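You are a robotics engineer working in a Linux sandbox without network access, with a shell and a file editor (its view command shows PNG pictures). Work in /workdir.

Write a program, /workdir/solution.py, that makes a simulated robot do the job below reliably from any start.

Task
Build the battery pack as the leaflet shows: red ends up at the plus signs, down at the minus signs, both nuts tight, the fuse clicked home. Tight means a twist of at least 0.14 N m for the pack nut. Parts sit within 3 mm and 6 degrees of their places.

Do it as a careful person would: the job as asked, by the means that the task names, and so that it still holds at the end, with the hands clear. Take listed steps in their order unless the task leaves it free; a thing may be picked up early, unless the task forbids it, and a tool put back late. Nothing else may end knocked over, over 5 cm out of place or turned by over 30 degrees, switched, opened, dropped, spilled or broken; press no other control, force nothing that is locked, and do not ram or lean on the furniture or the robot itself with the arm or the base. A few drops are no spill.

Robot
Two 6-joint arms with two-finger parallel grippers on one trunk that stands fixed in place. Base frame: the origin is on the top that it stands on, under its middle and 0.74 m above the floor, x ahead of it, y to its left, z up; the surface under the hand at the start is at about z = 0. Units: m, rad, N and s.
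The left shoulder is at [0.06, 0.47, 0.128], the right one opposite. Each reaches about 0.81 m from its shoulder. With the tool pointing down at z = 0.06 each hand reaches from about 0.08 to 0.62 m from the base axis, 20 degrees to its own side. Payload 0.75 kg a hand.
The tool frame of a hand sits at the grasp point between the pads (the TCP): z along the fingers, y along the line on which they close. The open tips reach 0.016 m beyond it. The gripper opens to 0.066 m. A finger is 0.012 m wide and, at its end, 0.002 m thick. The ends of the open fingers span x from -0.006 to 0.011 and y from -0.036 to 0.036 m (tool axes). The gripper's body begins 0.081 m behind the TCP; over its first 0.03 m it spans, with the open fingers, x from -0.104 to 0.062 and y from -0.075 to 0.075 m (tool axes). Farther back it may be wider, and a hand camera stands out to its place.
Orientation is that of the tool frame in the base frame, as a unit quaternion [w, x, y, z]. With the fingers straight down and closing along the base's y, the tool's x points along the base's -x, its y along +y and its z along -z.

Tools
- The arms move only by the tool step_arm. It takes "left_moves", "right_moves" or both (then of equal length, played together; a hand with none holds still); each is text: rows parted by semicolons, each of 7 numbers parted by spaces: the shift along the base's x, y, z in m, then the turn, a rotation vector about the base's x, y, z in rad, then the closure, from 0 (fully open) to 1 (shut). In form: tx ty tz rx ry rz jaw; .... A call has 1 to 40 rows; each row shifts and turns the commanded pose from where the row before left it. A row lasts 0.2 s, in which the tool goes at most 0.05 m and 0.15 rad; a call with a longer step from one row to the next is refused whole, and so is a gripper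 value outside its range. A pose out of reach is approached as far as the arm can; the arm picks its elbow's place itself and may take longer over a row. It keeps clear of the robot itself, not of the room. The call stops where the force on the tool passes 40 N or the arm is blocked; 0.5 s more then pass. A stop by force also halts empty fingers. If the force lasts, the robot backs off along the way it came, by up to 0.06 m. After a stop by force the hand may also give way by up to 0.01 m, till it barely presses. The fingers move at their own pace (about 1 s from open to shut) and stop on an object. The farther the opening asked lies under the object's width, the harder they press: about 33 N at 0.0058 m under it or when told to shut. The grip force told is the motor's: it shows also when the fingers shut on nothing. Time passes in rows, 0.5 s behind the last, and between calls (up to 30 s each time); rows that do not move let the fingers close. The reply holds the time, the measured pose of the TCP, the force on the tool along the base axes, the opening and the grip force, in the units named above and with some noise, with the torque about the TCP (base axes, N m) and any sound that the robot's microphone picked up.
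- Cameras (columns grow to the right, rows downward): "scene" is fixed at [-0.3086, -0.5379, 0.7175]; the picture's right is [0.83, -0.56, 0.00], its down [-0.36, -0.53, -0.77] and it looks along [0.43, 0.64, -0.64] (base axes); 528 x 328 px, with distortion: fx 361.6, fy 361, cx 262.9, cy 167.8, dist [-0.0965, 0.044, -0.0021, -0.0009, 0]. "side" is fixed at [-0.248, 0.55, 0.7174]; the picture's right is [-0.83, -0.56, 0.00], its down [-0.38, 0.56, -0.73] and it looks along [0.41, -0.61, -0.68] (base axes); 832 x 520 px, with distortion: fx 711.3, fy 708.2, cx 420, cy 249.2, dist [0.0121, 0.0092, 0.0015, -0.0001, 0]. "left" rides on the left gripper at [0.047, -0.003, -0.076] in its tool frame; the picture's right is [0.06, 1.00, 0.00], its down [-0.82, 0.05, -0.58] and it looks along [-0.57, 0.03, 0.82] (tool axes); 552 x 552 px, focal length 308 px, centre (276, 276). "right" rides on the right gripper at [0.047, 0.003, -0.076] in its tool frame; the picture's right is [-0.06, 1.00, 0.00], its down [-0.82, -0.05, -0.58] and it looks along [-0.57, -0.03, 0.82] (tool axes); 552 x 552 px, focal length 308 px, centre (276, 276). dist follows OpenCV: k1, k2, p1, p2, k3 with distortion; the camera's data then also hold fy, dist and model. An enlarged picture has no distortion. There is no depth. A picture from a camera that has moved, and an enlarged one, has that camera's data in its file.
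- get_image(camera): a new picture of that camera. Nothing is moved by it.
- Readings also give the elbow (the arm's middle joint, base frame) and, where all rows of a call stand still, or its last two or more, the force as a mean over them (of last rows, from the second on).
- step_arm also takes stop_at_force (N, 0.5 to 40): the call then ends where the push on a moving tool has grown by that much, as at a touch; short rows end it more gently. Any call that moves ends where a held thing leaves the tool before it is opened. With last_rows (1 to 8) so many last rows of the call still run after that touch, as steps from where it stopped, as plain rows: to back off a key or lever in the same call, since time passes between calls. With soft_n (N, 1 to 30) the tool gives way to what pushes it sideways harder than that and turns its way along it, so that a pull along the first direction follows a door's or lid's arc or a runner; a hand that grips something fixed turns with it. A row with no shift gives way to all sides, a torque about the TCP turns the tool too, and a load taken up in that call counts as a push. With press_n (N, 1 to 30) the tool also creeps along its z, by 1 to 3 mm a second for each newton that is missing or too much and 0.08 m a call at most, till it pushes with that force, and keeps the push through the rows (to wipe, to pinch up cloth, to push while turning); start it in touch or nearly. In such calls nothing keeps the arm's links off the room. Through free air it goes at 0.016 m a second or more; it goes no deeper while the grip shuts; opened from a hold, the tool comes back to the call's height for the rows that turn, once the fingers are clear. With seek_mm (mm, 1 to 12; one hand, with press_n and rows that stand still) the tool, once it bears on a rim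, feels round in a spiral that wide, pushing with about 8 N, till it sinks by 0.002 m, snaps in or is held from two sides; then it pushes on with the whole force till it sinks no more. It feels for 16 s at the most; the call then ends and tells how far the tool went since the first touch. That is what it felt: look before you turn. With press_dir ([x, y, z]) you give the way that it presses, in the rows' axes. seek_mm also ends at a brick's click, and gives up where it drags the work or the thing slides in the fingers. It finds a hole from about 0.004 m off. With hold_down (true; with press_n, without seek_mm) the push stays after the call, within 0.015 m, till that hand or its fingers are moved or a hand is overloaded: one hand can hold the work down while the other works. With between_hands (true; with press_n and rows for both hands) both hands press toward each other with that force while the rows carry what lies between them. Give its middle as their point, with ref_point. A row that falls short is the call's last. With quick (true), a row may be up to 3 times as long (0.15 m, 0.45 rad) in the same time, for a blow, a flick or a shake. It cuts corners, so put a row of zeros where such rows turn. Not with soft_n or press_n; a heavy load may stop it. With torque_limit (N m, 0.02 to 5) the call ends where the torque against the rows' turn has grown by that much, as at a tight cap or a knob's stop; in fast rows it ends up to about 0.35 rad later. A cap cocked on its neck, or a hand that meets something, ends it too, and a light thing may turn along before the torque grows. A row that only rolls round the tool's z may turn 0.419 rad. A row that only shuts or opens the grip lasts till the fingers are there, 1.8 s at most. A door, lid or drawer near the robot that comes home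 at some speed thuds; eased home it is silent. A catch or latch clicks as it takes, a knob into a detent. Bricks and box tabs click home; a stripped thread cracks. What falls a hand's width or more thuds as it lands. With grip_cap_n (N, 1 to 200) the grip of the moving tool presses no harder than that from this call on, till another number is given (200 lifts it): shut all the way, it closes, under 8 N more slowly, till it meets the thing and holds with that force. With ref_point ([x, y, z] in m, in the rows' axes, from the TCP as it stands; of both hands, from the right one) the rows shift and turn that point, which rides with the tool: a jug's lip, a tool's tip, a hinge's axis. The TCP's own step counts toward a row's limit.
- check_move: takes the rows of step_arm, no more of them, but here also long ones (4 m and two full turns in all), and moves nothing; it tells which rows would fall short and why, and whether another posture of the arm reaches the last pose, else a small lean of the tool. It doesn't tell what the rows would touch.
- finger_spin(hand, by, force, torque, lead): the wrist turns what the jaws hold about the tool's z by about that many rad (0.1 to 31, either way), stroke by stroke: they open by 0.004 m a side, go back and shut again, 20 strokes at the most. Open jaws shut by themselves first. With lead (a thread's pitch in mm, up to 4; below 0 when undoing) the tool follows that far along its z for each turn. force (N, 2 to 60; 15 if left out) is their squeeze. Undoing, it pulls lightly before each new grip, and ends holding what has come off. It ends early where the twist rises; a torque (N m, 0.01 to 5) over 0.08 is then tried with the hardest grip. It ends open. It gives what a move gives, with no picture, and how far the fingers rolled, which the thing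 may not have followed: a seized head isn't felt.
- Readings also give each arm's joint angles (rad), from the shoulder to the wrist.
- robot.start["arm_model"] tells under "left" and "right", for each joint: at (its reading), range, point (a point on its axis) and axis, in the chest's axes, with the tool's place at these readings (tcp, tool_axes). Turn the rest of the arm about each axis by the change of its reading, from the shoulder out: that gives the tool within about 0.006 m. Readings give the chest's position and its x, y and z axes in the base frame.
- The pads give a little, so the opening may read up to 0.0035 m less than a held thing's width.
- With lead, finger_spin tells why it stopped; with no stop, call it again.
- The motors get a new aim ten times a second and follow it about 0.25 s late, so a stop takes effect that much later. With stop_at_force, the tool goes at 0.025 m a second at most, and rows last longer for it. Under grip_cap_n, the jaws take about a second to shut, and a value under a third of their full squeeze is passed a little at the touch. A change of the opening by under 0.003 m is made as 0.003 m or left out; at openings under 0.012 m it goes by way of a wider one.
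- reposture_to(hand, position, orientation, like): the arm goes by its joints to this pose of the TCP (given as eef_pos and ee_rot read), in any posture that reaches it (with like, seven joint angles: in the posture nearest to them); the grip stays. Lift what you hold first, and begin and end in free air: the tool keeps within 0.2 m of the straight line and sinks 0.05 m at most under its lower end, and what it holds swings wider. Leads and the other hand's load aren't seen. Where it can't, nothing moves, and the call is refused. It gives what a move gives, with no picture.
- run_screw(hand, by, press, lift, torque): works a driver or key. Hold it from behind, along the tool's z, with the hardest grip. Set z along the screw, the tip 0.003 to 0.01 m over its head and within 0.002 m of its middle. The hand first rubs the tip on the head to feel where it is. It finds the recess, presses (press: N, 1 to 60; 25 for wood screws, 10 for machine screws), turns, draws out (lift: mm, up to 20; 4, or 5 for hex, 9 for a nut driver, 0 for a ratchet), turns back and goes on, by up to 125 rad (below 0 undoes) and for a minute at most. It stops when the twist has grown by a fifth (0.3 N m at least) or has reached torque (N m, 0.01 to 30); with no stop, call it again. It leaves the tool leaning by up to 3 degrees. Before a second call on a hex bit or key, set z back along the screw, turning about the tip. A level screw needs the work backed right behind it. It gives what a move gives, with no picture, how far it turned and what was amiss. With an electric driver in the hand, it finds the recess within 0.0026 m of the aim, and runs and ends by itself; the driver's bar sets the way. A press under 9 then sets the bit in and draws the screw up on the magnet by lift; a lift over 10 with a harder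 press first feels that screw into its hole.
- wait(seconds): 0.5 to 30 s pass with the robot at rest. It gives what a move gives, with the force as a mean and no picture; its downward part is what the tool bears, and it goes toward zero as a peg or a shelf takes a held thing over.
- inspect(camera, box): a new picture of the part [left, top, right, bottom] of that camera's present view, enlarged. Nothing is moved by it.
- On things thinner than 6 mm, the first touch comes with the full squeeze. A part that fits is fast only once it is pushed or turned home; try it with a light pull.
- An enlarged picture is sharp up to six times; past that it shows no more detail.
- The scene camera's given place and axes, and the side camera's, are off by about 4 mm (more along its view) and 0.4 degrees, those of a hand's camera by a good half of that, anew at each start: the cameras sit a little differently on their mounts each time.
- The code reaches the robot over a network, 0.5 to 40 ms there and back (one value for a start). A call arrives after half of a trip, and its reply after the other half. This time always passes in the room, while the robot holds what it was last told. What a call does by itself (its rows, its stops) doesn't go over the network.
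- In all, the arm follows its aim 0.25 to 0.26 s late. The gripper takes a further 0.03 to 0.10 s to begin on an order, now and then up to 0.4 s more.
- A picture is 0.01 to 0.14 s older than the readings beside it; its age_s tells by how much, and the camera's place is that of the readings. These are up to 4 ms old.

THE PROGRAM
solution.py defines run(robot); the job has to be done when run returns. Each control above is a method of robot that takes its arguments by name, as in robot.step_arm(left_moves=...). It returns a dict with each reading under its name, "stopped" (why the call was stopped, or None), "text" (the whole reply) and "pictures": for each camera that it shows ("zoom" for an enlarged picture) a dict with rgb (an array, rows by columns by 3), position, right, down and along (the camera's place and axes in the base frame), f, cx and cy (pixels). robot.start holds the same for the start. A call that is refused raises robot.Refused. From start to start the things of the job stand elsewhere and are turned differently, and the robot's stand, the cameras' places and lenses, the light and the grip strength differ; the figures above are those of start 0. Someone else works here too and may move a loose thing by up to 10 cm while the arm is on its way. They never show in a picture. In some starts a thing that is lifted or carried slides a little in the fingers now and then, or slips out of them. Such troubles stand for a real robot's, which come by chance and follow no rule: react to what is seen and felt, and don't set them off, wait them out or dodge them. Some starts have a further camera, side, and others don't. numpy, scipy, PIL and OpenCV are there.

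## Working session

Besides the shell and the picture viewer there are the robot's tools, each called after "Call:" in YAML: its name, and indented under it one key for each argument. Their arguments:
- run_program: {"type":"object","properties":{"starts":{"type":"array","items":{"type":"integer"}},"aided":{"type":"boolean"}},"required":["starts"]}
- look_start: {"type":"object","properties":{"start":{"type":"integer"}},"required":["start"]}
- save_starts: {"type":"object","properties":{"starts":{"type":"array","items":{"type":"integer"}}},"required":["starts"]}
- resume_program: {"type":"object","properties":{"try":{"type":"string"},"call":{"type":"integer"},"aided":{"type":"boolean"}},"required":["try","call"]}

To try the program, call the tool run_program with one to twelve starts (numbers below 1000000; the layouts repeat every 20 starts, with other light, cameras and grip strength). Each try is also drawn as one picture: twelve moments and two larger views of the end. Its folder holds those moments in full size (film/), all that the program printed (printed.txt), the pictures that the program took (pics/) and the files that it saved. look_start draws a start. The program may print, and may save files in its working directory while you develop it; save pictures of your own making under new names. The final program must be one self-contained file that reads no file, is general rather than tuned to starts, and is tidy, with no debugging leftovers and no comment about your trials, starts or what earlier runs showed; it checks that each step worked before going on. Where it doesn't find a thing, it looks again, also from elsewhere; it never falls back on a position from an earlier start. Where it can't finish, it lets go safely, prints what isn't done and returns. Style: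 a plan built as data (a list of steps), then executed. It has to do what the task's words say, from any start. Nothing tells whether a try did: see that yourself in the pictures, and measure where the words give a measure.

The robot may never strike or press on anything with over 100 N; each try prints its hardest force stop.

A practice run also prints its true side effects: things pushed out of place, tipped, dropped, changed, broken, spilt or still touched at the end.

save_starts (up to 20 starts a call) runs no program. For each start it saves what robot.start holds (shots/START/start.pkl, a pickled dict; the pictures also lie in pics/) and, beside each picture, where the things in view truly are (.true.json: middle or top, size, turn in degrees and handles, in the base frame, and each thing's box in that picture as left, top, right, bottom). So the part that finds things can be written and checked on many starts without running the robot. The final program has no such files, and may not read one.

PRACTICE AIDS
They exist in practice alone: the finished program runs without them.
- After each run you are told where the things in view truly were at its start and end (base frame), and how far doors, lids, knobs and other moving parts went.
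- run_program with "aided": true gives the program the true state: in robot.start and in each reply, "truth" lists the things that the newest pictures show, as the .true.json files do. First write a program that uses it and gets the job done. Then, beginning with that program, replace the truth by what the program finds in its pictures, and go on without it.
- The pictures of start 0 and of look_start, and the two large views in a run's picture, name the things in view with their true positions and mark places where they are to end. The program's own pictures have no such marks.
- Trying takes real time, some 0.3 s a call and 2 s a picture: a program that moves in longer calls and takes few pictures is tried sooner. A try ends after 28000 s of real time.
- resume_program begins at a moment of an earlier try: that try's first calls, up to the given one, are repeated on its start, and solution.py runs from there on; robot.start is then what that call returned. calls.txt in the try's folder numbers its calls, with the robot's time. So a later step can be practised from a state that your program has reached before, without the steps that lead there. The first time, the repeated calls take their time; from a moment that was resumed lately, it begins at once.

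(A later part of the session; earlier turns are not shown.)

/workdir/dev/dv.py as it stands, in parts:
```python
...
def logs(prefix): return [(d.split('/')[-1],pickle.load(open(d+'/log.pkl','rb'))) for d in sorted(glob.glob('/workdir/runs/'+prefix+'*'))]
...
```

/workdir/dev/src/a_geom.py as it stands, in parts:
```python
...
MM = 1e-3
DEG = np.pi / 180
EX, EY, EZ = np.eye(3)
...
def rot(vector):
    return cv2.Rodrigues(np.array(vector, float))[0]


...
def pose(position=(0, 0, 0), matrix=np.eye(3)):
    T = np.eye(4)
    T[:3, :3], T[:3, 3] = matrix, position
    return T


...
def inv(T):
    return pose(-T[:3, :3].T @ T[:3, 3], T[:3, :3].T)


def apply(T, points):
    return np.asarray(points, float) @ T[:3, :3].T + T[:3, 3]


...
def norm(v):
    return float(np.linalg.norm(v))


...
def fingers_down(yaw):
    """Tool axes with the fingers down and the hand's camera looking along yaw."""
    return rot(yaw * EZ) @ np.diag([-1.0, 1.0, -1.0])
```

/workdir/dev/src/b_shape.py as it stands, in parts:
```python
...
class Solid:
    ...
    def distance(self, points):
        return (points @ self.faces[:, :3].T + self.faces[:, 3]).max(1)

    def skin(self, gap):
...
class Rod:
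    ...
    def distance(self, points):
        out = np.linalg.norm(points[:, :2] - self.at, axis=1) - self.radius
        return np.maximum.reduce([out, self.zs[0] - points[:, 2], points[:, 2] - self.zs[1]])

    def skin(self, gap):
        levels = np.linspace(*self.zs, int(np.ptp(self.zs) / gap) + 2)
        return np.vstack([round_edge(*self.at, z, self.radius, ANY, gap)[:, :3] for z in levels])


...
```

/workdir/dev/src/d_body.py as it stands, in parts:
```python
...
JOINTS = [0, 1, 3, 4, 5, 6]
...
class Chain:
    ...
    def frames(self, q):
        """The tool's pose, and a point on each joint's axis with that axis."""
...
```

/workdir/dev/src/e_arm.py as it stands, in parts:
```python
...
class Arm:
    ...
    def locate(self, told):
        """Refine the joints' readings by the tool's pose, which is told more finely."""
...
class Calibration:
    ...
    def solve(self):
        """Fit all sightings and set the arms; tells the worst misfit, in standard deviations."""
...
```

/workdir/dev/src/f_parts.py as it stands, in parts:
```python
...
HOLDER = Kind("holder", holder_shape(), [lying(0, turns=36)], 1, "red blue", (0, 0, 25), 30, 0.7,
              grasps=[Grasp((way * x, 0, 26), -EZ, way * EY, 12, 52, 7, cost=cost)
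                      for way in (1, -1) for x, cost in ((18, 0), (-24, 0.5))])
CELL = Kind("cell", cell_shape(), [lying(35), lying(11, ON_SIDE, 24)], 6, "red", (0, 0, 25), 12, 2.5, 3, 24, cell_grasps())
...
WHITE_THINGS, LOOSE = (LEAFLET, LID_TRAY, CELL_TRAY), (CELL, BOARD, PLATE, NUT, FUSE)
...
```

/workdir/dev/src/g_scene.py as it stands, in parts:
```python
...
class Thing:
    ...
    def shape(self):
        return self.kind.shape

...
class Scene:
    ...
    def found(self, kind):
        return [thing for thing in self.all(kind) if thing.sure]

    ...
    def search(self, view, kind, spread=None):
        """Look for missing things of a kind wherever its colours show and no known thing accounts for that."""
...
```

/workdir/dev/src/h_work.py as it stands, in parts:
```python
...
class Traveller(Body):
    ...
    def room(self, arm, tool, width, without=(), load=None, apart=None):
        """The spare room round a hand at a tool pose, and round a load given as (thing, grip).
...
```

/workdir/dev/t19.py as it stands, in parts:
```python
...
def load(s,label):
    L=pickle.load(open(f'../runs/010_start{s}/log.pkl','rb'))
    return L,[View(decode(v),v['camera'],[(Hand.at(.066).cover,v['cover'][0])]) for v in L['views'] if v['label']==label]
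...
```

View /workdir/dev/t.png

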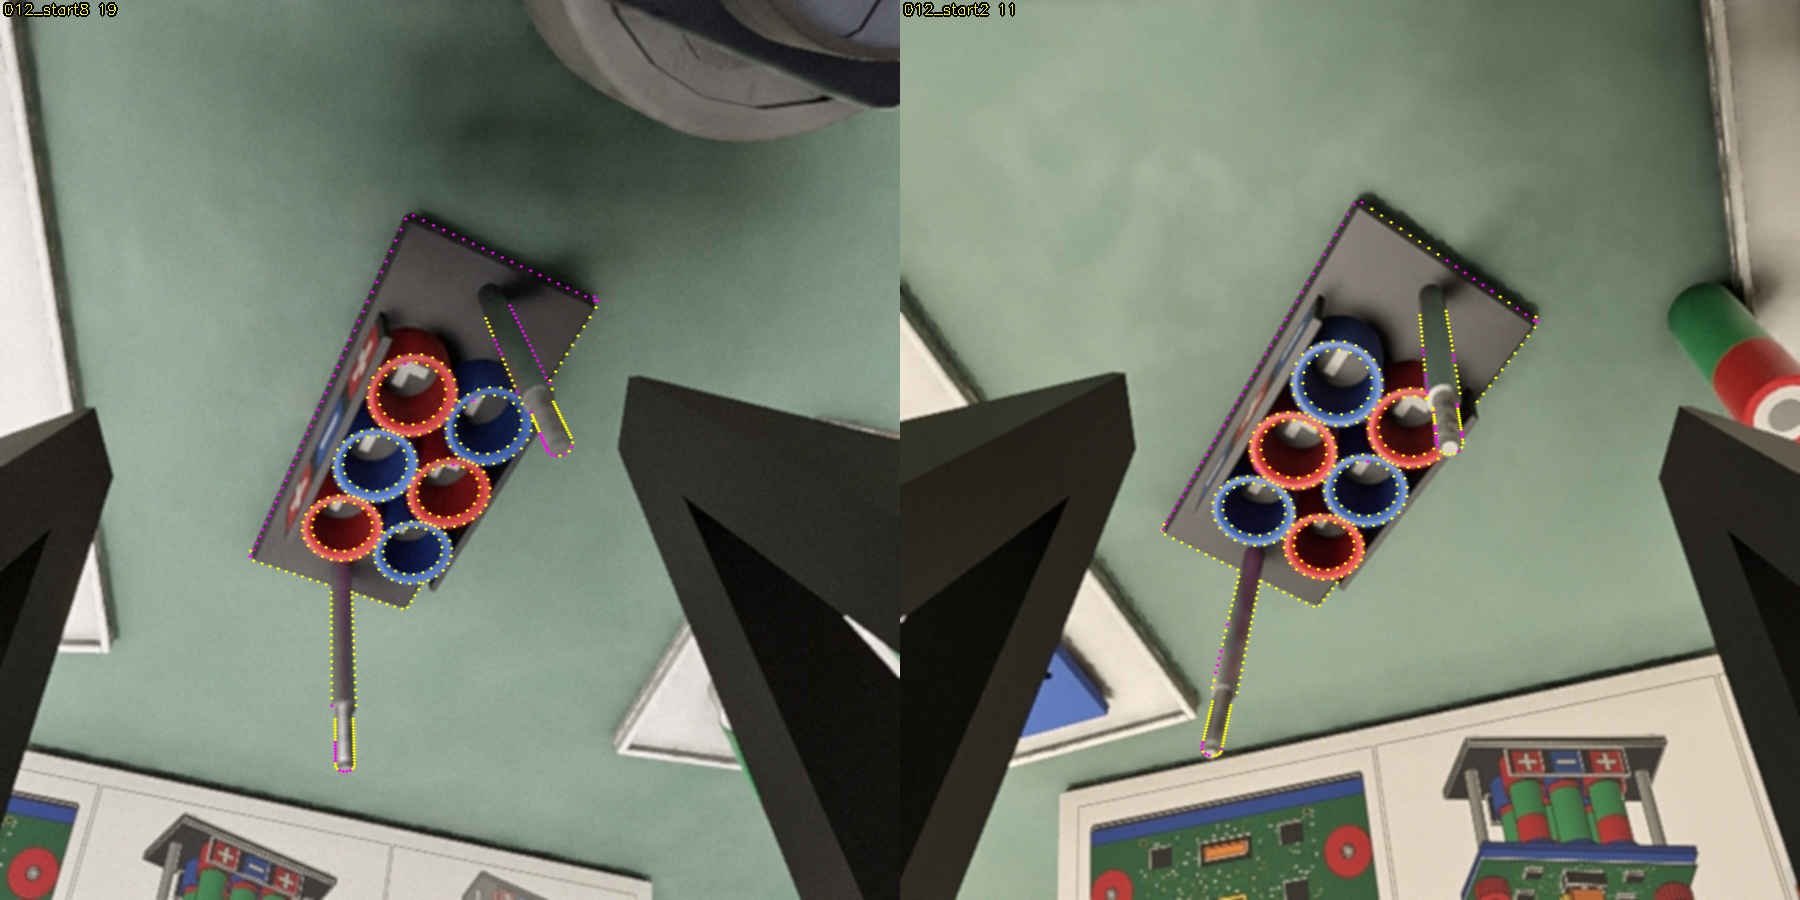

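```bash
cd /workdir/dev; for f in e3 e4 e6 e7; do echo "## $f"; cat $f.py | cut -c1-200; done; ls ../runs
```

```text
## e3
def run(robot):
    d=JD(robot); d.init(); t0=time.time(); np.set_printoptions(precision=1,suppress=True,linewidth=200)
    H=np.array(truth(robot.start,'cell holder')[0]['centre']); H[2]=0
    def go(h,p,R,tag='go'):
        qs=d.path(h,np.array(p),R); d.jmove({h:qs+qs[-1:]},tag)
    if robot.start['left_eef_pos'][1]>0.22:   # start 6: jitter tests
        go('right',[0.25,-0.2,0.16],down(0.5)); go('left',H+[0,0.0,0.15],down(-0.5))
        def both(rows,**k):
            t=';'.join(' '.join(f'{x:.7f}' for x in r)+' 0' for r in rows)
            d.call('step_arm','j',left_moves=t,right_moves=t,**k)
            return np.r_[np.concatenate([np.r_[np.array(d.last[h+'_eef_pos'])*1e3,np.degrees(logR(d.pose(h)[1]@down(0).T))] for h in('left','right')])]
        def test(name,seqs,n,**k):
            o=[]
            for i in range(n):
                for s in seqs: r=both(s,**k)
                o.append(r)
            o=np.array(o); print(name); print((o-o[0]).T[[0,1,2,3,4,6,7,8]],'std',np.round(o[1:].std(0),2).tolist())
        Z=[0]*6
        test('zero',[[Z]],6)
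        test('tiny',[[[1e-5,0,0,0,0,0]]],10)
        test('0.3mm updown',[[[0,0,3e-4,0,0,0],[0,0,-3e-4,0,0,0]]],10)
        test('10mm updown',[[[0,0,.01,0,0,0],Z,[0,0,-.01,0,0,0]]],10)
        test('10mm updown hold',[[[0,0,.01,0,0,0],Z,[0,0,-.01,0,0,0],Z,Z]],10)
        test('20mm updown slow',[[[0,0,.02,0,0,0],Z]+[[0,0,-.002,0,0,0]]*10],8)
        test('circle',[[[.01,0,0,0,0,0],[0,.01,0,0,0,0],[-.01,0,0,0,0,0],[0,-.01,0,0,0,0]]],10)
    else:
        go('left',[0.2,0.3,0.25],down(0))
        go('right',[0.1,-0.25,0.12],down(3.1-1.57)); go('right',[0.05,-0.22,0.1],down(2.6))
        for j in(0,.3,.6,.8,1): d.grip('right',j); d.pic('right','fingers'); 
        d.zoom('right',[200,150,352,302],'fingers'); d.grip('right',0)
        go('right',[0.2,-0.2,0.15],down(1)); 
        for n in('contact plate','protection board','blade fuse','pack nut'):
            c=np.array(truth(robot.start,n)[0]['centre'])
            for yaw,pit,z in((0,0,.05),(1.3,0,.05),(2.2,0,.06),(-1.0,0,.05),(1.57,-.7,.05)):
                R=down(yaw,pit); go('right',c-R[:,2]*z,R); p=d.pic('right',n)
                if n in('blade fuse','pack nut','protection board'):
                    u=np.clip(proj(p,c),100,452); d.zoom('right',[*(u-100),*(u+100)],n)
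        # look at the right gripper with the left camera
        go('right',[0.22,-0.04,0.17],down(0)); go('left',[0.22,0.2,0.2],down(-1.57,-1.0)); go('left',[0.22,0.12,0.2],down(-1.57,-1.0))
        for yaw in(0,1.57,-1.57,0.8):
            go('right',[0.22,-0.04,0.17],down(yaw)); d.pic('left','grip'); d.pic('side','grip')
    print('real',time.time()-t0,len(d.log))
    d.save()
## e4
def run(robot):
    d=JD(robot); d.init(); t0=time.time(); np.set_printoptions(precision=2,suppress=True,linewidth=200)
    d.jmove({'right':d.path('right',np.array([0.22,-0.12,0.2]),down(0.5))},'go')
    d.jmove({'left':d.path('left',np.array([0.22,0.12,0.2]),down(-0.5))},'go')
    q0=dict(d.qc); v=np.radians([1,1.6,-1.2,1,1,1])*2
    def test(name,calls,n,**k):
        o=[]
        for i in range(n):
            for j,shares in enumerate(calls):
                d.jmove({h:[q0[h]-v*s for s in shares] for h in d.k},name,**(k if j==len(calls)-1 else {}))
            o.append(np.concatenate([np.r_[np.degrees(q0[h]-d.q(h)),d.pose(h)[0]*1e3] for h in d.k]))
        o=np.array(o)[1:]; print(name,'t',d.last['time']); print('  mean',o.mean(0)[[0,1,2,3,4,5,9,10,11,12,13,14]]); print('  std ',o.std(0))
    geo=[.5,.25,.125,.06,.03,.015,.007,.003,0]
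    if robot.start['left_eef_pos'][1]>0.22:
        test('one',[[2,2,2,0]],9)
        test('one hold',[[2,2,2,0,0,0,0]],9)
        test('geo',[[2,2,2]+geo],9)
        test('geo2',[[2,2,2],geo],9)
    else:
        test('lin tiny',[[2,2,2,.3,.3,.3]+list(np.linspace(.3,0,31))],7)
        test('stopforce',[[2,2,2],[1,0]],9,stop_at_force=35)
        test('lin small',[[2,2,2,.6]+list(np.linspace(.5,0,11))],9)
    print('real',time.time()-t0,len(d.log))
    d.save()
## e6
def run(robot):
    b=Body(robot); cal=calibrate(b,robot); H=cal.thing; a=b.left
    cells=truth(robot,'pack cell'); 
    c=max([np.array(t['centre']) for t in cells if t['tilt']==0],key=lambda c:min(norm(c-np.array(t['centre'])) or 1 for t in cells)); trace('cell',c)
    top=c+[0,0,.0325]; box=lambda:corners(pose(c),(-14,14),(-14,14),(-36,36))
    G=down(top+[PAD_MIDDLE,0,-.004],0)
    goto(b,a,shifted(G,[-.03,0,.07])); keep('cell',b.view(a,box()),[])
    b.straight(a,shifted(G,[0,0,.04])); b.settle(a,shifted(G,[0,0,.04])); keep('cell',b.view(a,box()),[])
    b.set_jaw(a,.032); b.straight(a,G); trace('down',gap_between(a.tool,G)*np.repeat([1e3,57.3],3)); keep('cell',b.view(a,box()),[])
    b.set_jaw(a,0); trace('w',a.width,a.squeeze); keep('cell',b.view(a,box()),[]); grip=inv(a.tool)@pose(c)
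    b.straight(a,shifted(G,[0,0,.09])); trace('w',a.width,a.squeeze)
    held=lambda:corners(a.tool@grip,(-14,14),(-14,14),(-36,36))
    keep('held',b.view(a,held()),[])
    # both hands level, facing each other
    r=b.right
    L=down((0.2,0.03,0.2),-np.pi/2,np.pi/2); R=down((0.2,-0.07,0.2),np.pi/2,np.pi/2)
    for arm,T in((a,L),(r,R)): trace(arm.joints/DEG,arm.chain.solve(T,arm.joints)/DEG)
    b.follow({a:a.sweep(a.chain.solve(L,a.joints)),r:r.sweep(r.chain.solve(R,r.joints))})
    for arm,T in((a,L),(r,R)): trace(arm.joints/DEG,gap_between(arm.tool,T)*np.repeat([1e3,57.3],3)); b.settle(arm,T)
    keep('held',b.view(a,held()),[]); keep('other',b.view(r),[]); keep('other',b.view(r,held()),[])
    R2=down((0.2,-0.1,0.2),np.pi/2,np.pi/2)@flat(0,0,0,np.pi/2); goto(b,r,R2);keep('other',b.view(r,corners(a.tool,(-30,30),(-30,30),(-30,70))),[])
    goto(b,r,down((0.2,-0.27,0.24),0))
    goto(b,a,down(H[:3,3]+[0,.05,.17],-1.57))
    S=holder_shape()
    for k,(sx,sy) in enumerate([(0,12),(24,-12),(-24,-12),(0,-12),(24,12)]):
        P=apply(H,np.array([sx,sy,27])*MM); goal=down(P+[0,0,.068],-1.57)
        b.straight(a,shifted(goal,[0,0,.06])); b.straight(a,goal); trace('down',gap_between(a.tool@pose([0,0,.06]),goal@pose([0,0,.06]))*np.repeat([1e3,57.3],3))
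        b.settle(a,goal,(0,0,.06),(.35,.35,1.5))
        v=b.view(a,corners(H,(-65,65),(-35,35),(0,40)),[([Rod(0,0,(-32.5,32.5),9.5)],a.tool@grip)]); F=fit([v],S,snap(v,S,H,.004),[.003]*3+[.005,.005,.05],H); keep('holder',v,[(S,F.pose)],read=a.read,
        trace('holder',F.share,F.count,gap_between(H,F.pose)*np.repeat([1e3,57.3],3))
        b.straight(a,shifted(goal,[0,0,.06]))
## e7
def run(robot):
    _LOG['truth']=robot.start['truth']
    b=Body(robot); cal=calibrate(b,robot); H=cal.thing; _LOG['H']=H; _LOG['cal']=cal.values
    for a in b.arms: keep('survey',b.view(a),[],side=a.side)
    b.follow({a:a.line(down((0.28,0.22*a.chain.sign,0.3),0)) for a in b.arms})
    for a in b.arms: keep('survey',b.view(a),[],side=a.side)
    a=b.right
    for n,looks in(('protection board',((0,0,.05),(1.57,0,.06),(1.57,.5,.07))),('pack nut',((1.0,0,.05),(1.57,.5,.06))),('blade fuse',((1.57,0,.05),(0.3,0,.05)))):
        t=[t for t in _LOG['truth'] if t['name']==n][0]; c=np.array(t['centre'])
        for yaw,pit,z in looks:
            T=down(c+[0,0,.01],yaw,pit)@pose((0,0,-z))
            if goto(b,a,T):
                keep(n,b.view(a),[]); h=(65 if 'board' in n else 20); keep(n+' zoom',b.view(a,corners(pose(c),(-h,h),(-h,h),(-5,5))),[])
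002_start1
003_start9
004_start9
005_start16
006_start16
006_start57
007_start12
007_start6
008_start12
008_start6
009_start17
010_start0
010_start10
010_start11
010_start14
010_start15
010_start18
010_start3
010_start7
011_start0
011_start2
011_start4
011_start5
012_start0
012_start1
012_start2
012_start4
012_start5
012_start8
```

```bash
cd /workdir/runs; cat 007_start6/printed.txt | cut -c1-220 | head -70; cat 008_start6/printed.txt 008_start12/printed.txt | cut -c1-220; cat ../dev/grav.txt
```

```text
zero
[[ 0.   0.   0.   0.   0.   0. ]
 [ 0.  -0.2 -0.2 -0.3 -0.5 -0.6]
 [ 0.   0.   0.2  0.2  0.3  0.3]
 [ 0.   0.   0.   0.  -0.1 -0.1]
 [ 0.   0.  -0.1 -0.1 -0.1 -0.1]
 [ 0.  -0.3 -0.3 -0.4 -0.4 -0.4]
 [ 0.  -0.1 -0.1 -0.2 -0.2 -0.3]
 [ 0.   0.1  0.1  0.1  0.1  0.1]] std [0.0, 0.16, 0.11, 0.06, 0.05, 0.0, 0.05, 0.07, 0.0, 0.0, 0.0, 0.05]
tiny
[[ 0.   0.1  0.1  0.1  0.1  0.1  0.2  0.2  0.2  0.2]
 [ 0.  -0.1 -0.2 -0.3 -0.4 -0.5 -0.5 -0.6 -0.7 -0.8]
 [ 0.   0.1  0.1  0.1  0.1  0.1  0.3  0.3  0.2  0.2]
 [ 0.   0.   0.   0.   0.   0.   0.  -0.1 -0.1 -0.1]
 [ 0.   0.   0.   0.   0.   0.   0.   0.   0.   0. ]
 [ 0.   0.   0.   0.   0.  -0.1 -0.1 -0.1 -0.1 -0.1]
 [ 0.  -0.1 -0.1 -0.1 -0.2 -0.2 -0.2 -0.3 -0.3 -0.3]
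 [ 0.   0.1  0.1  0.1  0.2  0.2  0.2  0.2  0.2  0.2]] std [0.05, 0.22, 0.08, 0.05, 0.0, 0.04, 0.05, 0.08, 0.05, 0.06, 0.0, 0.05]
0.3mm updown
[[ 0.   0.1  0.1  0.2  0.2  0.3  0.3  0.4  0.4  0.4]
 [ 0.  -0.1 -0.1 -0.1 -0.1 -0.1 -0.2 -0.2 -0.2 -0.4]
 [ 0.   0.   0.  -0.1 -0.2 -0.3 -0.3 -0.4 -0.4 -0.6]
 [ 0.   0.   0.   0.   0.   0.   0.   0.   0.   0. ]
 [ 0.   0.   0.   0.   0.   0.   0.   0.   0.   0. ]
 [ 0.   0.   0.1 -0.3 -0.4 -0.4 -0.5 -0.5 -0.5 -0.5]
 [ 0.   0.1  0.1  0.5  0.7  0.8  0.8  0.8  0.8  0.7]
 [ 0.   0.   0.2  0.3  0.7  0.8  0.9  0.9  0.9  1. ]] std [0.12, 0.09, 0.19, 0.0, 0.0, 0.0, 0.22, 0.28, 0.35, 0.05, 0.05, 0.05]
10mm updown
[[ 0.  -0.7 -0.2 -0.3 -0.1 -0.2 -0.2 -0.3  0.   0. ]
 [ 0.   1.2  0.9  1.   0.6  0.8  0.8  1.1 -0.1 -0.1]
 [ 0.  -2.6 -3.3 -3.7 -3.7 -3.3 -3.3 -3.6 -2.  -2.4]
 [ 0.   0.2  0.1  0.1  0.   0.1  0.1  0.1  0.   0. ]
 [ 0.   0.  -0.1  0.   0.  -0.1 -0.1  0.  -0.1 -0.1]
 [ 0.   0.1 -0.6 -0.7 -0.8 -1.5 -1.3 -1.4 -1.  -1. ]
 [ 0.   0.2 -0.5 -0.3  0.1 -0.4 -0.6 -0.6  0.1 -0.2]
 [ 0.   0.  -1.8 -0.7 -0.4 -1.7 -1.  -1.4 -0.1 -0.7]] std [0.2, 0.45, 0.58, 0.07, 0.06, 0.0, 0.46, 0.29, 0.62, 0.04, 0.0, 0.0]
10mm updown hold
[[ 0.   0.2  0.4  0.9  0.5  0.4 -0.1  0.2  0.1  0.2]
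 [ 0.  -0.3 -0.6 -1.1 -0.8 -0.4  0.1 -0.2  0.2  0. ]
 [ 0.   0.1  0.9  1.3  0.8 -0.1 -1.4 -0.6 -1.1 -0.9]
 [ 0.  -0.1 -0.1 -0.1 -0.1  0.   0.1  0.1  0.1  0.1]
 [ 0.   0.   0.  -0.1  0.   0.   0.1 -0.   0.1  0.1]
 [ 0.  -0.1 -0.1 -0.2  0.3  0.3  0.5  0.2  0.5  0.3]
 [ 0.  -0.1 -0.1 -0.2  0.2 -0.1  0.4  0.3  0.7  0.3]
 [ 0.   0.1  0.7  0.5  1.6  1.6  2.3  1.4  2.5  2.2]] std [0.27, 0.41, 0.91, 0.11, 0.07, 0.0, 0.25, 0.28, 0.8, 0.07, 0.08, 0.03]
20mm updown slow
[[ 0.  -0.1  0.7 -0.2 -0.2  0.   0.  -0.1]
 [ 0.   0.2 -1.   0.3  0.7  0.  -0.2 -0.1]
 [ 0.   0.1  2.3  0.5 -0.3  0.2  0.6  0.6]
 [ 0.   0.1 -0.2  0.1  0.1  0.   0.   0. ]
 [ 0.   0.  -0.1  0.   0.1  0.  -0.1 -0.1]
 [ 0.  -0.1 -0.4 -0.6 -0.5 -0.5 -0.4 -0.3]
 [ 0.   0.1  0.  -0.2  0.1  0.2  0.2  0.3]
 [ 0.   0.3 -0.1  0.   0.5  0.3  1.3  0.8]] std [0.29, 0.49, 0.77, 0.11, 0.08, 0.0, 0.15, 0.15, 0.45, 0.08, 0.05, 0.05]
circle
[[ 0.   0.8  0.2  0.5  0.7  0.1  0.8 -0.6  1.2  1.4]
 [ 0.   1.3  0.7  0.9  0.   0.6 -0.7  0.3  0.5  0.6]
 [ 0.  -0.4  0.   0.1  1.2  0.9  2.3 -0.1  1.5  0.4]
 [ 0.   0.1  0.1  0.1  0.   0.1 -0.1  0.1  0.   0. ]
 [ 0.   0.1  0.1  0.1  0.   0.1  0.   0.1  0.   0. ]
 [ 0.   0.5  0.3  0.   0.8  0.5  0.   0.2  2.1  2.3]
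 [ 0.   0.5  0.5  0.1 -0.1  0.3  0.3  0.8  0.4  0.4]
 [ 0.  -0.9  0.1  0.1 -1.1 -0.3  0.   0.  -0.1 -0.4]] std [0.57, 0.54, 0.83, 0.08, 0.06, 0.0, 0.82, 0.24, 0.41, 0.05, 0.05, 0.03]
real 135.80657625198364 66
one t 16.1
  mean [ 0.17  1.05 -1.67  0.32  1.17  0.19  0.42  1.39 -0.25 -0.15 -0.36  0.49]
  std  [0.1  0.17 0.3  0.13 0.28 0.19 0.51 0.8  1.01 0.18 0.18 0.18 0.09 0.18 0.25 0.85 0.93 0.99]
one hold t 33.5
  mean [ 0.07  0.61 -0.74  0.22  0.52 -0.02  0.4   1.37 -0.35 -0.19 -0.24  0.49]
  std  [0.09 0.3  0.49 0.09 0.31 0.14 0.79 1.24 0.73 0.17 0.26 0.49 0.1  0.27 0.19 1.11 1.2  0.98]
geo t 59.8
  mean [ 0.02  0.9  -1.    0.27  0.5   0.08  0.27  1.36 -0.43 -0.09 -0.13  0.55]
  std  [0.07 0.11 0.16 0.12 0.14 0.08 0.49 0.76 0.41 0.05 0.15 0.14 0.05 0.15 0.08 0.23 0.49 0.72]
geo2 t 91.0
  mean [ 0.05  1.16 -1.36  0.39  0.59  0.27  0.29  1.55 -0.67 -0.01 -0.25  0.66]
  std  [0.09 0.11 0.12 0.1  0.08 0.1  0.47 0.66 0.45 0.08 0.11 0.07 0.14 0.18 0.06 0.43 0.46 0.53]
real 141.78434538841248 47
lin tiny t 59.2
  mean [-0.31  2.08 -2.78 -0.    0.67 -0.04 -0.13  2.44 -2.08 -0.11  0.05  0.07]
  std  [0.2  0.51 0.71 0.07 0.07 0.14 2.35 2.49 0.68 0.22 0.48 0.67 0.15 0.12 0.22 2.38 2.37 0.77]
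stopforce t 90.8
  mean [-0.71  3.04 -4.18  0.39  0.93 -0.35 -0.56  3.13 -3.47  0.16  0.43 -0.2 ]
  std  [0.11 0.14 0.17 0.11 0.13 0.17 0.51 0.77 0.65 0.11 0.15 0.17 0.09 0.2  0.19 0.84 0.46 0.84]
lin small t 122.9
  mean [-0.66  3.23 -4.17  0.26  0.8  -0.42 -0.45  3.49 -3.48  0.13  0.08 -0.17]
  std  [0.08 0.2  0.18 0.17 0.17 0.17 0.53 0.73 0.7  0.07 0.17 0.15 0.08 0.17 0.07 0.51 0.67 0.99]
real 173.3715696334839 36
    def gravity(self, q):
        """A rough measure of the weight's torque on each joint (N m)."""
        T, points, axes = self.frames(q)
        masses = ((0.7, (points[1] + points[2]) / 2, 2), (0.7, (points[2] + points[3]) / 2, 3),
                  (0.7, apply(T, (0, 0, -0.12)), 6))
        return sum(np.sum(np.cross(at - points, -9.81 * mass * EZ) * axes, axis=1) * (np.arange(6) < carriers)
                   for mass, at, carriers in masses)
```

```bash
cd /workdir/dev; cat > rel.py <<'E'
# rel.py RUN side n0 n1 name: the nearest such thing relative to the (read) tool
import sys; exec(open('/workdir/dev/dv.py').read())
name,L=logs(sys.argv[1])[0]; side=sys.argv[2]
np.set_printoptions(precision=1)
for i,c in enumerate(L['calls']):
    r=c['reply']
    if int(sys.argv[3])<=i+1<=int(sys.argv[4]) and side+'_eef_pos' in r:
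        w,x,y,z=r[side+'_ee_rot']; T=pose(r[side+'_eef_pos'],Rotation.from_quat([x,y,z,w]).as_matrix())
        ts=[t for t in r.get('truth') or [] if re.search(sys.argv[5],t['name'])]; h=[t for t in r.get('truth') or [] if 'holder' in t['name']]
        t=min(ts,key=lambda t:norm(t['centre']-T[:3,3])) if ts else None
        print(i+1,c['name'][:6],round(r['time'],1),'tcp',T[:3,3]/MM,'w',r[side+'_gripper_width'],'F',r[side+'_force'],*([np.array(t['centre'])/MM,'tilt',t['tilt'],'yaw',t['yaw'],'in tool',apply(inv(T),t['centre'])/MM] if t else []),*(['H',np.array(h[0]['centre'])/MM,h[0]['yaw'],h[0]['tilt']] if h else []))
E
python rel.py 012_start0 right 147 166 'pack cell'; python rel.py 012_start4 right 114 133 'pack cell';  python v.py 012_start5 160-167 3 500
```

```text
147 step_a 311.4 tcp [130.3 -22.6 163.3] w 0.0169 F [1.4, -0.4, 1.6] [141.  13. 162.] tilt 88 yaw -26.0 in tool [-2.9 -6.2 36.6] H [131.   8.  47.] -132.0 0
148 step_a 312.4 tcp [130.  -22.6 163.3] w 0.0169 F [0.6, -0.3, 1.4] [141.  13. 162.] tilt 88 yaw -26.0 in tool [-2.9 -5.9 36.7] H [131.   8.  47.] -132.0 0
149 step_a 313.9 tcp [129.8 -22.6 163.2] w 0.0169 F [0.0, -0.3, 1.4] [140.  13. 162.] tilt 88 yaw -26.0 in tool [-2.8 -6.6 36.3] H [131.   8.  47.] -132.0 0
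150 step_a 319.2 tcp [129.5 -22.4 163.1] w 0.0169 F [0.6, -0.2, 1.2] [140.  13. 162.] tilt 88 yaw -26.0 in tool [-2.8 -6.2 36.3] H [131.   8.  47.] -132.0 0
151 step_a 326.7 tcp [139.1  -0.4 146. ] w 0.0169 F [0.3, 5.8, 24.5] [139.  -1. 107.] tilt 176 yaw -118.0 in tool [-3.5 -1.6 38.8] H [131.   8.  47.] -132.0 0
154 step_a 329.4 tcp [122.8  11.4 100.4] w 0.0172 F [-0.7, -0.8, 14.8] [130.   1.  85.] tilt 105 yaw -139.0 in tool [11.5 -0.8 16.3] H [131.   8.  47.] -132.0 0
155 step_a 330.7 tcp [121.9  13.2  97.9] w 0.0169 F [-0.5, 3.3, 8.2] [130.   2.  85.] tilt 98 yaw -142.0 in tool [13.  -0.8 13.7] H [131.   9.  47.] -132.0 0
156 step_a 331.7 tcp [121.4  15.   98.6] w 0.0169 F [-0.9, -3.4, 3.7] [129.   4.  85.] tilt 98 yaw -142.0 in tool [12.6 -0.5 14.3] H [131.   9.  47.] -132.0 0
157 step_a 332.6 tcp [121.3  15.4  98.9] w 0.0169 F [-0.1, -0.7, -1.8] [129.   5.  86.] tilt 98 yaw -142.0 in tool [12.3 -0.9 13.5] H [131.   9.  47.] -132.0 0
158 step_a 333.6 tcp [123.1  16.5  99.3] w 0.0169 F [-0.4, 3.0, -1.9] [131.   6.  86.] tilt 99 yaw -142.0 in tool [12.4 -0.8 13.9] H [131.   9.  47.] -132.0 0
159 step_a 334.7 tcp [121.5  16.9  99.6] w 0.0169 F [0.5, 4.6, -2.8] [129.   6.  86.] tilt 99 yaw -142.0 in tool [12.7 -0.4 14.1] H [131.   9.  47.] -132.0 0
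160 step_a 335.6 tcp [122.   16.4  99.9] w 0.0169 F [0.3, 7.8, -1.6] [129.   6.  86.] tilt 99 yaw -142.0 in tool [11.9 -0.2 14.4] H [131.   9.  47.] -132.0 0
161 step_a 336.9 tcp [120.   16.1  93.8] w 0.0169 F [0.3, 9.9, 12.8] [128.   5.  83.] tilt 90 yaw -147.0 in tool [13.2 -0.5 11.4] H [131.   9.  47.] -132.0 0
162 step_a 338.6 tcp [119.9  17.7  87.3] w 0.0169 F [-2.3, 9.3, 14.0] [127.   8.  81.] tilt 71 yaw -157.0 in tool [11.8 -0.5  6.7] H [131.   9.  47.] -132.0 0
163 step_a 340.4 tcp [120.2  16.8  87.4] w 0.0229 F [1.2, 4.2, 1.7] [123.  14.  60.] tilt 20 yaw -172.0 in tool [ 2.9 -0.8 27.5] H [131.   9.  47.] -132.0 0
164 step_a 341.9 tcp [120.4  17.3 130. ] w 0.0229 F [-0.4, 2.2, -3.8] [123.  14.  60.] tilt 20 yaw -172.0 in tool [ 1.2 -0.8 70.1] H [131.   9.  47.] -132.0 0
165 step_a 343.3 tcp [120.1  17.9 133.1] w 0.0656 F [0.3, 5.6, -0.7] [123.  14.  60.] tilt 20 yaw -172.0 in tool [ 2.4 -0.2 73.2] H [131.   9.  47.] -132.0 0
114 step_a 217.3 tcp [110.7 -23.6 156. ] w 0.0168 F [-2.4, -3.0, 0.0] [109.   9. 167.] tilt 88 yaw 28.0 in tool [-1.4 16.7 30.1] H [240.  19.  47.] 166.0 0
115 step_a 218.2 tcp [110.8 -23.5 156.1] w 0.0168 F [-1.7, -2.4, -1.0] [109.   9. 168.] tilt 88 yaw 28.0 in tool [-0.6 17.2 30.1] H [240.  19.  47.] 166.0 0
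116 step_a 219.7 tcp [110.9 -23.4 156.3] w 0.0168 F [-1.1, -1.9, -0.7] [109.   9. 168.] tilt 88 yaw 28.0 in tool [-0.7 17.  30. ] H [240.  19.  47.] 166.0 0
117 step_a 227.0 tcp [111.3 -22.9 156.6] w 0.0168 F [0.7, -0.3, 0.1] [109.  10. 168.] tilt 88 yaw 28.0 in tool [-0.8 16.6 30.7] H [240.  19.  47.] 166.0 0
118 step_a 235.4 tcp [250.9  13.3 142.1] w 0.0168 F [-4.4, -12.1, 5.9] [252.   7. 107.] tilt 178 yaw -14.0 in tool [ 1.1 -5.4 35.3] H [240.  20.  47.] 166.0 0
121 step_a 238.0 tcp [214.1  22.7 132.7] w 0.0171 F [-1.1, 3.0, 15.1] [229.  19. 105.] tilt 144 yaw -21.0 in tool [-12.9  -5.6  28.4] H [240.  20.  47.] 166.0 0
122 step_a 240.7 tcp [214.4  16.2  72.5] w 0.0168 F [-0.5, 6.0, 7.3] [237.  11.  55.] tilt 115 yaw -6.0 in tool [-22.   -5.5  18.2] H [237.   6.  53.] 166.0 15
123 step_a 242.0 tcp [215.6  16.3  85.3] w 0.0168 F [0.9, 4.7, -4.6] [238.  11.  68.] tilt 114 yaw -9.0 in tool [-21.7  -5.7  18.1] H [238.  10.  52.] 166.0 11
124 step_a 243.1 tcp [216.   17.2  98.7] w 0.0168 F [2.9, 9.0, -0.3] [239.  13.  82.] tilt 114 yaw -12.0 in tool [-22.2  -5.   17.5] H [239.  14.  50.] 166.0 6
125 step_a 244.0 tcp [215.7  19.3  99.1] w 0.0168 F [-0.8, -4.7, -3.4] [239.  15.  82.] tilt 114 yaw -13.0 in tool [-22.4  -5.3  18.1] H [240.  16.  49.] 166.0 4
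126 step_a 244.9 tcp [214.2  18.   99.8] w 0.0168 F [-0.9, -6.3, -3.1] [237.  14.  83.] tilt 114 yaw -12.0 in tool [-22.   -4.8  17.7] H [239.  15.  50.] 166.0 5
127 step_a 245.9 tcp [215.1  20.1 100.1] w 0.0168 F [-0.7, -3.2, 0.9] [238.  16.  83.] tilt 114 yaw -13.0 in tool [-22.   -5.2  18. ] H [240.  17.  49.] 166.0 3
128 step_a 247.4 tcp [214.7  18.9  89.1] w 0.0168 F [-0.6, -0.4, 0.8] [238.  14.  72.] tilt 114 yaw -12.0 in tool [-22.3  -5.8  18.1] H [239.  13.  50.] 166.0 8
129 step_a 249.1 tcp [215.   19.7  79.3] w 0.0168 F [0.8, 3.1, 3.8] [238.  15.  62.] tilt 114 yaw -12.0 in tool [-22.   -5.7  18.3] H [239.  12.  51.] 166.0 9
130 step_a 250.0 tcp [215.2  18.5  76.8] w 0.0228 F [1.3, 2.1, 3.0] [237.   7.  42.] tilt 0 yaw -144.0 in tool [-19.8 -12.6  35.6] H [241.  19.  47.] 166.0 0
131 step_a 251.5 tcp [215.4  17.9 120.6] w 0.0228 F [-0.3, -0.8, -4.6] [237.   7.  42.] tilt 0 yaw -144.0 in tool [-17.4 -12.2  79.4] H [241.  19.  47.] 166.0 0
132 step_a 252.8 tcp [215.6  17.8 121.3] w 0.066 F [0.0, -0.1, -4.4] [237.   7.  42.] tilt 0 yaw -144.0 in tool [-17.2 -12.2  80.1] H [241.  19.  47.] 166.0 0
```

View /workdir/dev/t.png

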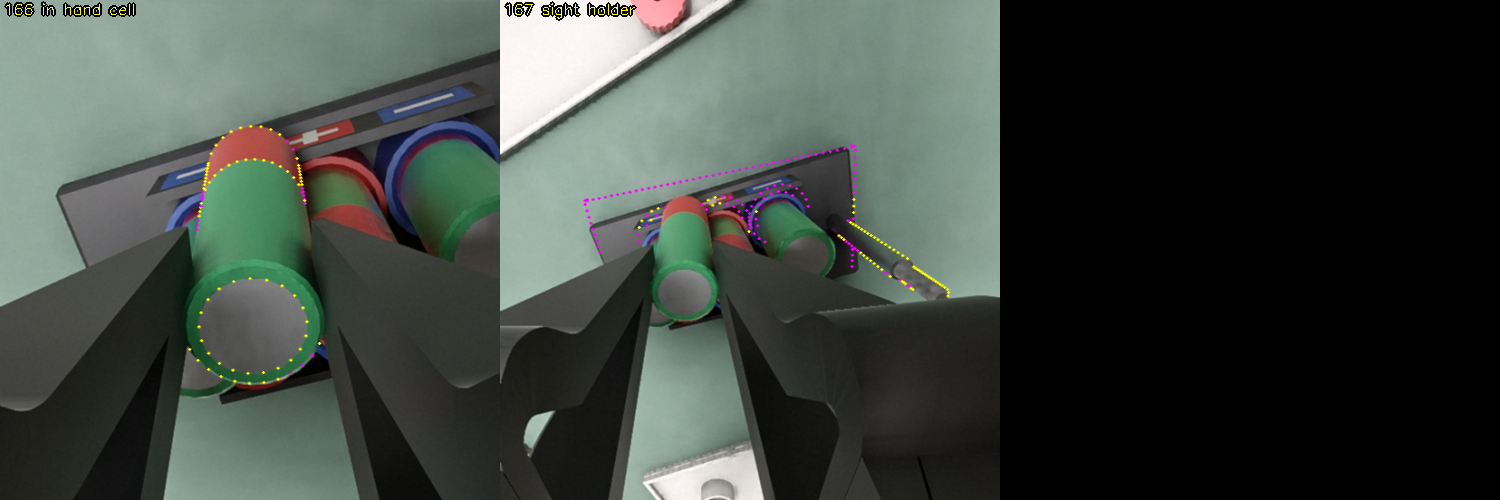

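```bash
cd /workdir/dev; cat > t25.py <<'E'
exec(open('dv.py').read())
np.set_printoptions(precision=1)
for run,ns in(('012_start0',(151,154)),('012_start5',(164,165))):
  name,L=logs(run)[0]
  for n in ns:
    r=[c['reply'] for c in L['calls'][:n-1] if 'right_eef_pos' in c['reply']][-1]; p=np.array(r['right_eef_pos'])/MM
    rows=np.array([x.split() for x in L['calls'][n-1]['args']['right_moves'].split(';')],float); print(n,L['calls'][n-1]['reply']['right_eef_pos'],L['calls'][n-1]['reply']['right_force']); print((p+np.cumsum(rows[:,:3],0)/MM).T)
E
python t25.py
```

```text
151 [0.1391, -0.0004, 0.146] [0.3, 5.8, 24.5]
[[131.7 133.1 133.9 134.2 145.6 165.3 184.4 202.3 218.9 233.8 246.7 257.2 265.2 270.3 272.6 271.8 268.  261.3 251.8 239.7 225.5 209.4 191.9 173.7 155.1 145.8 142.2 141.2 141.3 141.3 141.3 141.2]
 [-21.5 -21.6 -21.8 -21.8 -16.7 -13.  -11.6 -12.3 -14.6 -18.2 -22.7 -27.6 -32.6 -37.3 -41.1 -43.9 -45.2 -44.8 -42.7 -38.9 -33.5 -26.7 -19.  -10.9  -2.8   1.    2.5  -1.6  -2.3  -3.   -3.1  -3.4]
 [187.8 220.4 236.6 243.1 238.6 250.7 260.6 268.2 273.3 276.  276.2 274.  269.8 263.6 255.9 247.1 237.8 228.3 219.4 211.6 205.5 201.6 200.3 201.7 206.1 209.4 210.9 212.3 186.6 160.8 129.4 124.3]]
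154 [0.1228, 0.0114, 0.1004] [-0.7, -0.8, 14.8]
[[136.5 130.8 125.1 122.3 121.2]
 [  1.6   5.8   9.9  12.   12.9]
 [134.3 123.3 112.4 106.9 104.8]]
164 [0.2496, 0.0043, 0.1266] [-6.4, -13.5, -4.0]
[[ 169.9  190.2  209.5  227.4  243.8  258.6  271.6  282.7  291.9  299.1  304.3  307.4  308.5  307.6  304.7  299.9  293.4  285.1  275.3  264.   251.4  237.7  222.9  207.2  190.8  173.9  156.4  147.5
   143.9  151.   164.3  177.3  190.   202.1  213.4  223.8  233.2  241.4  248.3  251.3]
 [ -38.3  -47.7  -58.9  -71.6  -85.8 -101.  -117.1 -133.8 -150.8 -167.8 -184.6 -200.9 -216.5 -231.1 -244.5 -256.6 -267.1 -276.  -283.1 -288.5 -292.  -293.8 -293.8 -292.3 -289.3 -285.3 -280.5 -277.8
  -276.8 -258.7 -227.9 -196.8 -165.9 -135.3 -105.7  -77.3  -50.5  -25.6   -3.1    7.2]
 [ 188.3  199.4  209.3  217.8  225.   230.8  235.3  238.4  240.2  240.7  240.1  238.5  236.1  232.9  229.3  225.3  221.3  217.4  213.9  211.2  209.3  208.7  209.7  212.4  217.2  224.4  234.1  239.9
   242.5  239.9  243.2  242.8  238.6  230.6  219.1  204.   185.6  164.1  139.9  126.8]]
165 [0.2501, 0.0079, 0.1047] [4.4, 10.9, 4.5]
[[250.7 251.6 251.5]
 [  8.3   6.1   6. ]
 [121.2 124.  117. ]]
```

```bash
cd /workdir/dev; cat >> dv.py <<'E'
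import io
def state(run,step,robot=None):
    name,L=logs(run)[0]; K=[*WHITE_THINGS,HOLDER,*LOOSE]
    class U(pickle.Unpickler):
        def persistent_load(s,p): return robot if p=='robot' else globals()[p[1]] if p[0]=='class' else K[p[1]] if p[0]=='kind' else K[p[1]].grasps[p[2]]
    return U(io.BytesIO(L['states'][step][1])).load()[0]
E
cat > t26.py <<'E'
exec(open('dv.py').read())
job=state('012_start0',6); H=job.holder; print(H.pose[:3,3],len(H.shape.solids))
cell=job.scene.found(CELL)[0]; g=CELL.grasps[24]; print(g.pose)
for z in(.124,.14,.16):
  T=pose((.141,-.003,z),fingers_down(0.5)); print(job.room(job.right,T,.017,load=(cell,inv(g.pose))))
print(H.shape.distance(apply(inv(H.pose),[[.141,0,.06]])))
print(CELL.skin.min(0),CELL.skin.max(0))
E
python t26.py; grep -A12 "^\[14[67]" ../runs/012_start0/trace.txt | head -20
```

```text
[ 0.13  0.01 -0.  ] 16
[[ 1.    0.    0.   -0.  ]
 [ 0.    1.    0.    0.  ]
 [ 0.    0.    1.   -0.04]
 [ 0.    0.    0.    1.  ]]
-0.00413409415473638
0.00021773252808219082
0.020017723170553954
[-0.01]
[-0.01 -0.01 -0.03] [0.01 0.01 0.03]
[146   310] settle [ 1.54 -0.96 -0.34 -0.41  0.06 -0.1 ]
[147   311]   closed on cell right 0.017 [ 0.38 -0.5  -0.63 -0.49  0.04  0.23]
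[152   327]    cam [-0.9  -0.8  -0.29 -0.04  0.   -0.04]
[152   327]   in hand cell 0.772 71 off [-0.87 -0.01  1.   -0.12 -2.88 -0.  ] 0.017
[153   327]    cam [-0.9  -0.78 -0.28 -0.02  0.   -0.04]
[153   327]   sight holder 0.665 159 moved [-0.18  0.28  0.05  0.02  0.05  0.04] [129.12   8.43   0.04]
[156   332] settle [ 0.33  1.13  4.66  0.35 -0.27  0.04]
[157   333] settle [ 0.48  0.59  4.34  0.23 -0.31 -0.07]
[158   334] settle [-1.8  -0.9   3.91 -0.09  0.11 -0.28]
[159   335] settle [ 0.39 -1.58  3.67 -0.3  -0.37 -0.03]
[160   336] settle [-0.33 -0.93  3.31 -0.18 -0.2  -0.06]
[160   336]   over [-0.33 -0.93  3.31 -0.18 -0.2  -0.06]
[161   337]   entered [ 1.41 -0.82 -1.6  -0.37  0.03 -0.24]
[162   339]   down 0.0 [ 1.58 -1.9  -6.62 -1.2   0.07 -0.3 ]
```

```bash
cd /workdir/dev; cat > t27.py <<'E'
exec(open('dv.py').read())
def gravity(ch,q):
    T,points,axes=ch.frames(q)
    masses=((0.7,(points[1]+points[2])/2,2),(0.7,(points[2]+points[3])/2,3),(0.7,apply(T,(0,0,-0.12)),6))
    return sum(np.sum(np.cross(at-points,-9.81*m*EZ)*axes,axis=1)*(np.arange(6)<c) for m,at,c in masses)
D=[]
for name,L in logs('011')+logs('012'):
    job=state(name,0)
    for arm in job.arms:
        side,ch,cmd=arm.side,arm.chain,arm.aim.copy(); q0=arm.read; a0=q0
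        for i,c in enumerate(L['calls']):
            r=c['reply']
            if c['name']!='step_arm': continue
            if r['stopped']: break
            w,x,y,z=r[side+'_ee_rot']; arm.read=np.array(r[side+'_joint angles'])[JOINTS]; arm.load=None
            arm.locate(pose(r[side+'_eef_pos'],Rotation.from_quat([x,y,z,w]).as_matrix())); q=arm.read
            rows=c['args'].get(side+'_moves'); A=[a0]
            if rows:
                for row in rows.split(';'):
                    s=np.array(row.split(),float); cmd=pose(cmd[:3,3]+s[:3],rot(s[3:6])@cmd[:3,:3]); a=ch.solve(cmd); A.append(a if a is not None else A[-1])
                A=np.array(A)
                if len(A)>4 and len(A)<41 and r[side+'_eef_pos'][2]>0.075 and abs(r[side+'_force'][2])<12: D.append((name,side,i+1,A[-1]-A[-4],A[-1]-A[-2],A[-1]-q,gravity(ch,q),q,r[side+'_gripper_width']))
                a0=A[-1]
pickle.dump(D,open('lag.pkl','wb')); print(len(D))
for j in range(6):
    d=[x for x in D if abs(x[3][j])>2.5*DEG and x[3][j]*x[4][j]>0]
    way=np.array([np.sign(x[3][j]) for x in d]); tau=np.array([x[6][j] for x in d]); lag=np.array([x[5][j] for x in d])/DEG; v=np.array([x[3][j] for x in d])/DEG
    for cols,lab in((np.c_[way,tau,way*np.abs(tau),1+0*way],'way tau way|tau| 1'),(np.c_[way,tau,way*np.abs(tau),v,1+0*way],'+v')):
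        k=np.linalg.lstsq(cols+1e-9,lag,rcond=1e-4)[0]; res=lag-cols@k; print(j,len(d),lab,k,'res',res.std().round(2),'tau',tau.min().round(2),tau.max().round(2))
    print('   per run',[(round(res[[ (x[0],x[1])==(n,s) for x in d]].mean(),2),round((res*way)[[ (x[0],x[1])==(n,s) for x in d]].mean(),2)) for n in sorted({x[0] for x in d})[4:] for s in('left','right')])
E
python t27.py 2>/dev/null | sed 's/np.float64//g'
```

```text
378
0 125 way tau way|tau| 1 [ 0.06 -0.   -0.   -0.07] res 0.44 tau 0.0 0.0
0 125 +v [ 0.5   0.    0.   -0.09  0.03] res 0.38 tau 0.0 0.0
   per run [((-0.22), (0.07)), ((0.09), (-0.02)), ((0.16), (-0.07)), ((-0.09), (-0.25)), ((0.09), (0.29)), ((0.39), (0.39)), ((0.02), (0.05)), ((0.1), (-0.04)), ((0.04), (0.02)), ((-0.05), (0.06)), ((0.23), (0.0)), ((0.27), (0.12))]
1 162 way tau way|tau| 1 [ 1.51 -0.35 -0.07  1.51] res 0.72 tau 1.62 7.4
1 162 +v [ 1.75 -0.31 -0.07 -0.04  1.33] res 0.71 tau 1.62 7.4
   per run [((-0.32), (-0.12)), ((0.5), (0.53)), ((0.09), (-0.41)), ((0.19), (0.05)), ((-0.44), (0.02)), ((-0.56), (-0.22)), ((0.27), (-0.47)), ((0.25), (0.39)), ((-0.16), (-0.12)), ((-0.02), (-0.01)), ((-0.63), (-0.12)), ((-0.21), (-0.38))]
2 227 way tau way|tau| 1 [ 1.21  0.89 -0.21 -2.37] res 0.83 tau 1.84 3.16
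2 227 +v [ 0.96  0.88 -0.03 -0.04 -2.36] res 0.82 tau 1.84 3.16
   per run [((-0.48), (-0.28)), ((0.4), (0.06)), ((-0.36), (-0.18)), ((0.58), (0.04)), ((-0.35), (-0.25)), ((0.91), (0.38)), ((-0.35), (0.02)), ((-0.06), (0.34)), ((-0.17), (-0.03)), ((0.63), (-0.11)), ((-0.01), (-0.19)), ((0.49), (-0.1))]
3 84 way tau way|tau| 1 [ 0.42 -2.85 -1.63 -1.32] res 0.78 tau -0.31 0.21
3 84 +v [ 0.09 -2.48 -1.21  0.04 -1.31] res 0.77 tau -0.31 0.21
   per run [((0.37), (0.02)), ((-1.03), (0.54)), ((0.27), (-0.05)), ((-0.29), (-0.37)), ((0.16), (-0.26)), ((-0.27), (-0.37)), ((0.44), (0.34)), ((-0.37), (-0.48)), ((0.52), (-0.24)), ((-1.05), (0.85)), ((0.22), (-0.25)), ((-0.35), (-0.72))]
4 193 way tau way|tau| 1 [ 0.11 -0.59  5.46 -0.52] res 0.88 tau -0.52 0.27
4 193 +v [ 0.77  1.36  8.67 -0.13 -0.55] res 0.8 tau -0.52 0.27
   per run [((0.33), (-0.22)), ((-0.66), (-0.45)), ((0.19), (-0.0)), ((-0.64), (-0.18)), ((0.28), (0.06)), ((-0.93), (0.05)), ((0.39), (0.37)), ((-0.06), (0.19)), ((0.33), (0.26)), ((-0.67), (0.13)), ((0.57), (0.08)), ((-0.75), (0.04))]
5 193 way tau way|tau| 1 [0.04 0.   0.   0.18] res 0.68 tau -0.0 0.0
5 193 +v [ 0.61  0.    0.   -0.06  0.19] res 0.62 tau -0.0 0.0
   per run [((-0.07), (-0.12)), ((0.15), (0.25)), ((0.03), (-0.09)), ((0.02), (0.03)), ((-0.01), (0.03)), ((0.47), (-0.26)), ((-0.04), (-0.17)), ((-0.2), (0.15)), ((0.02), (-0.1)), ((0.06), (0.45)), ((0.25), (-0.18)), ((0.62), (-0.35))]
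```

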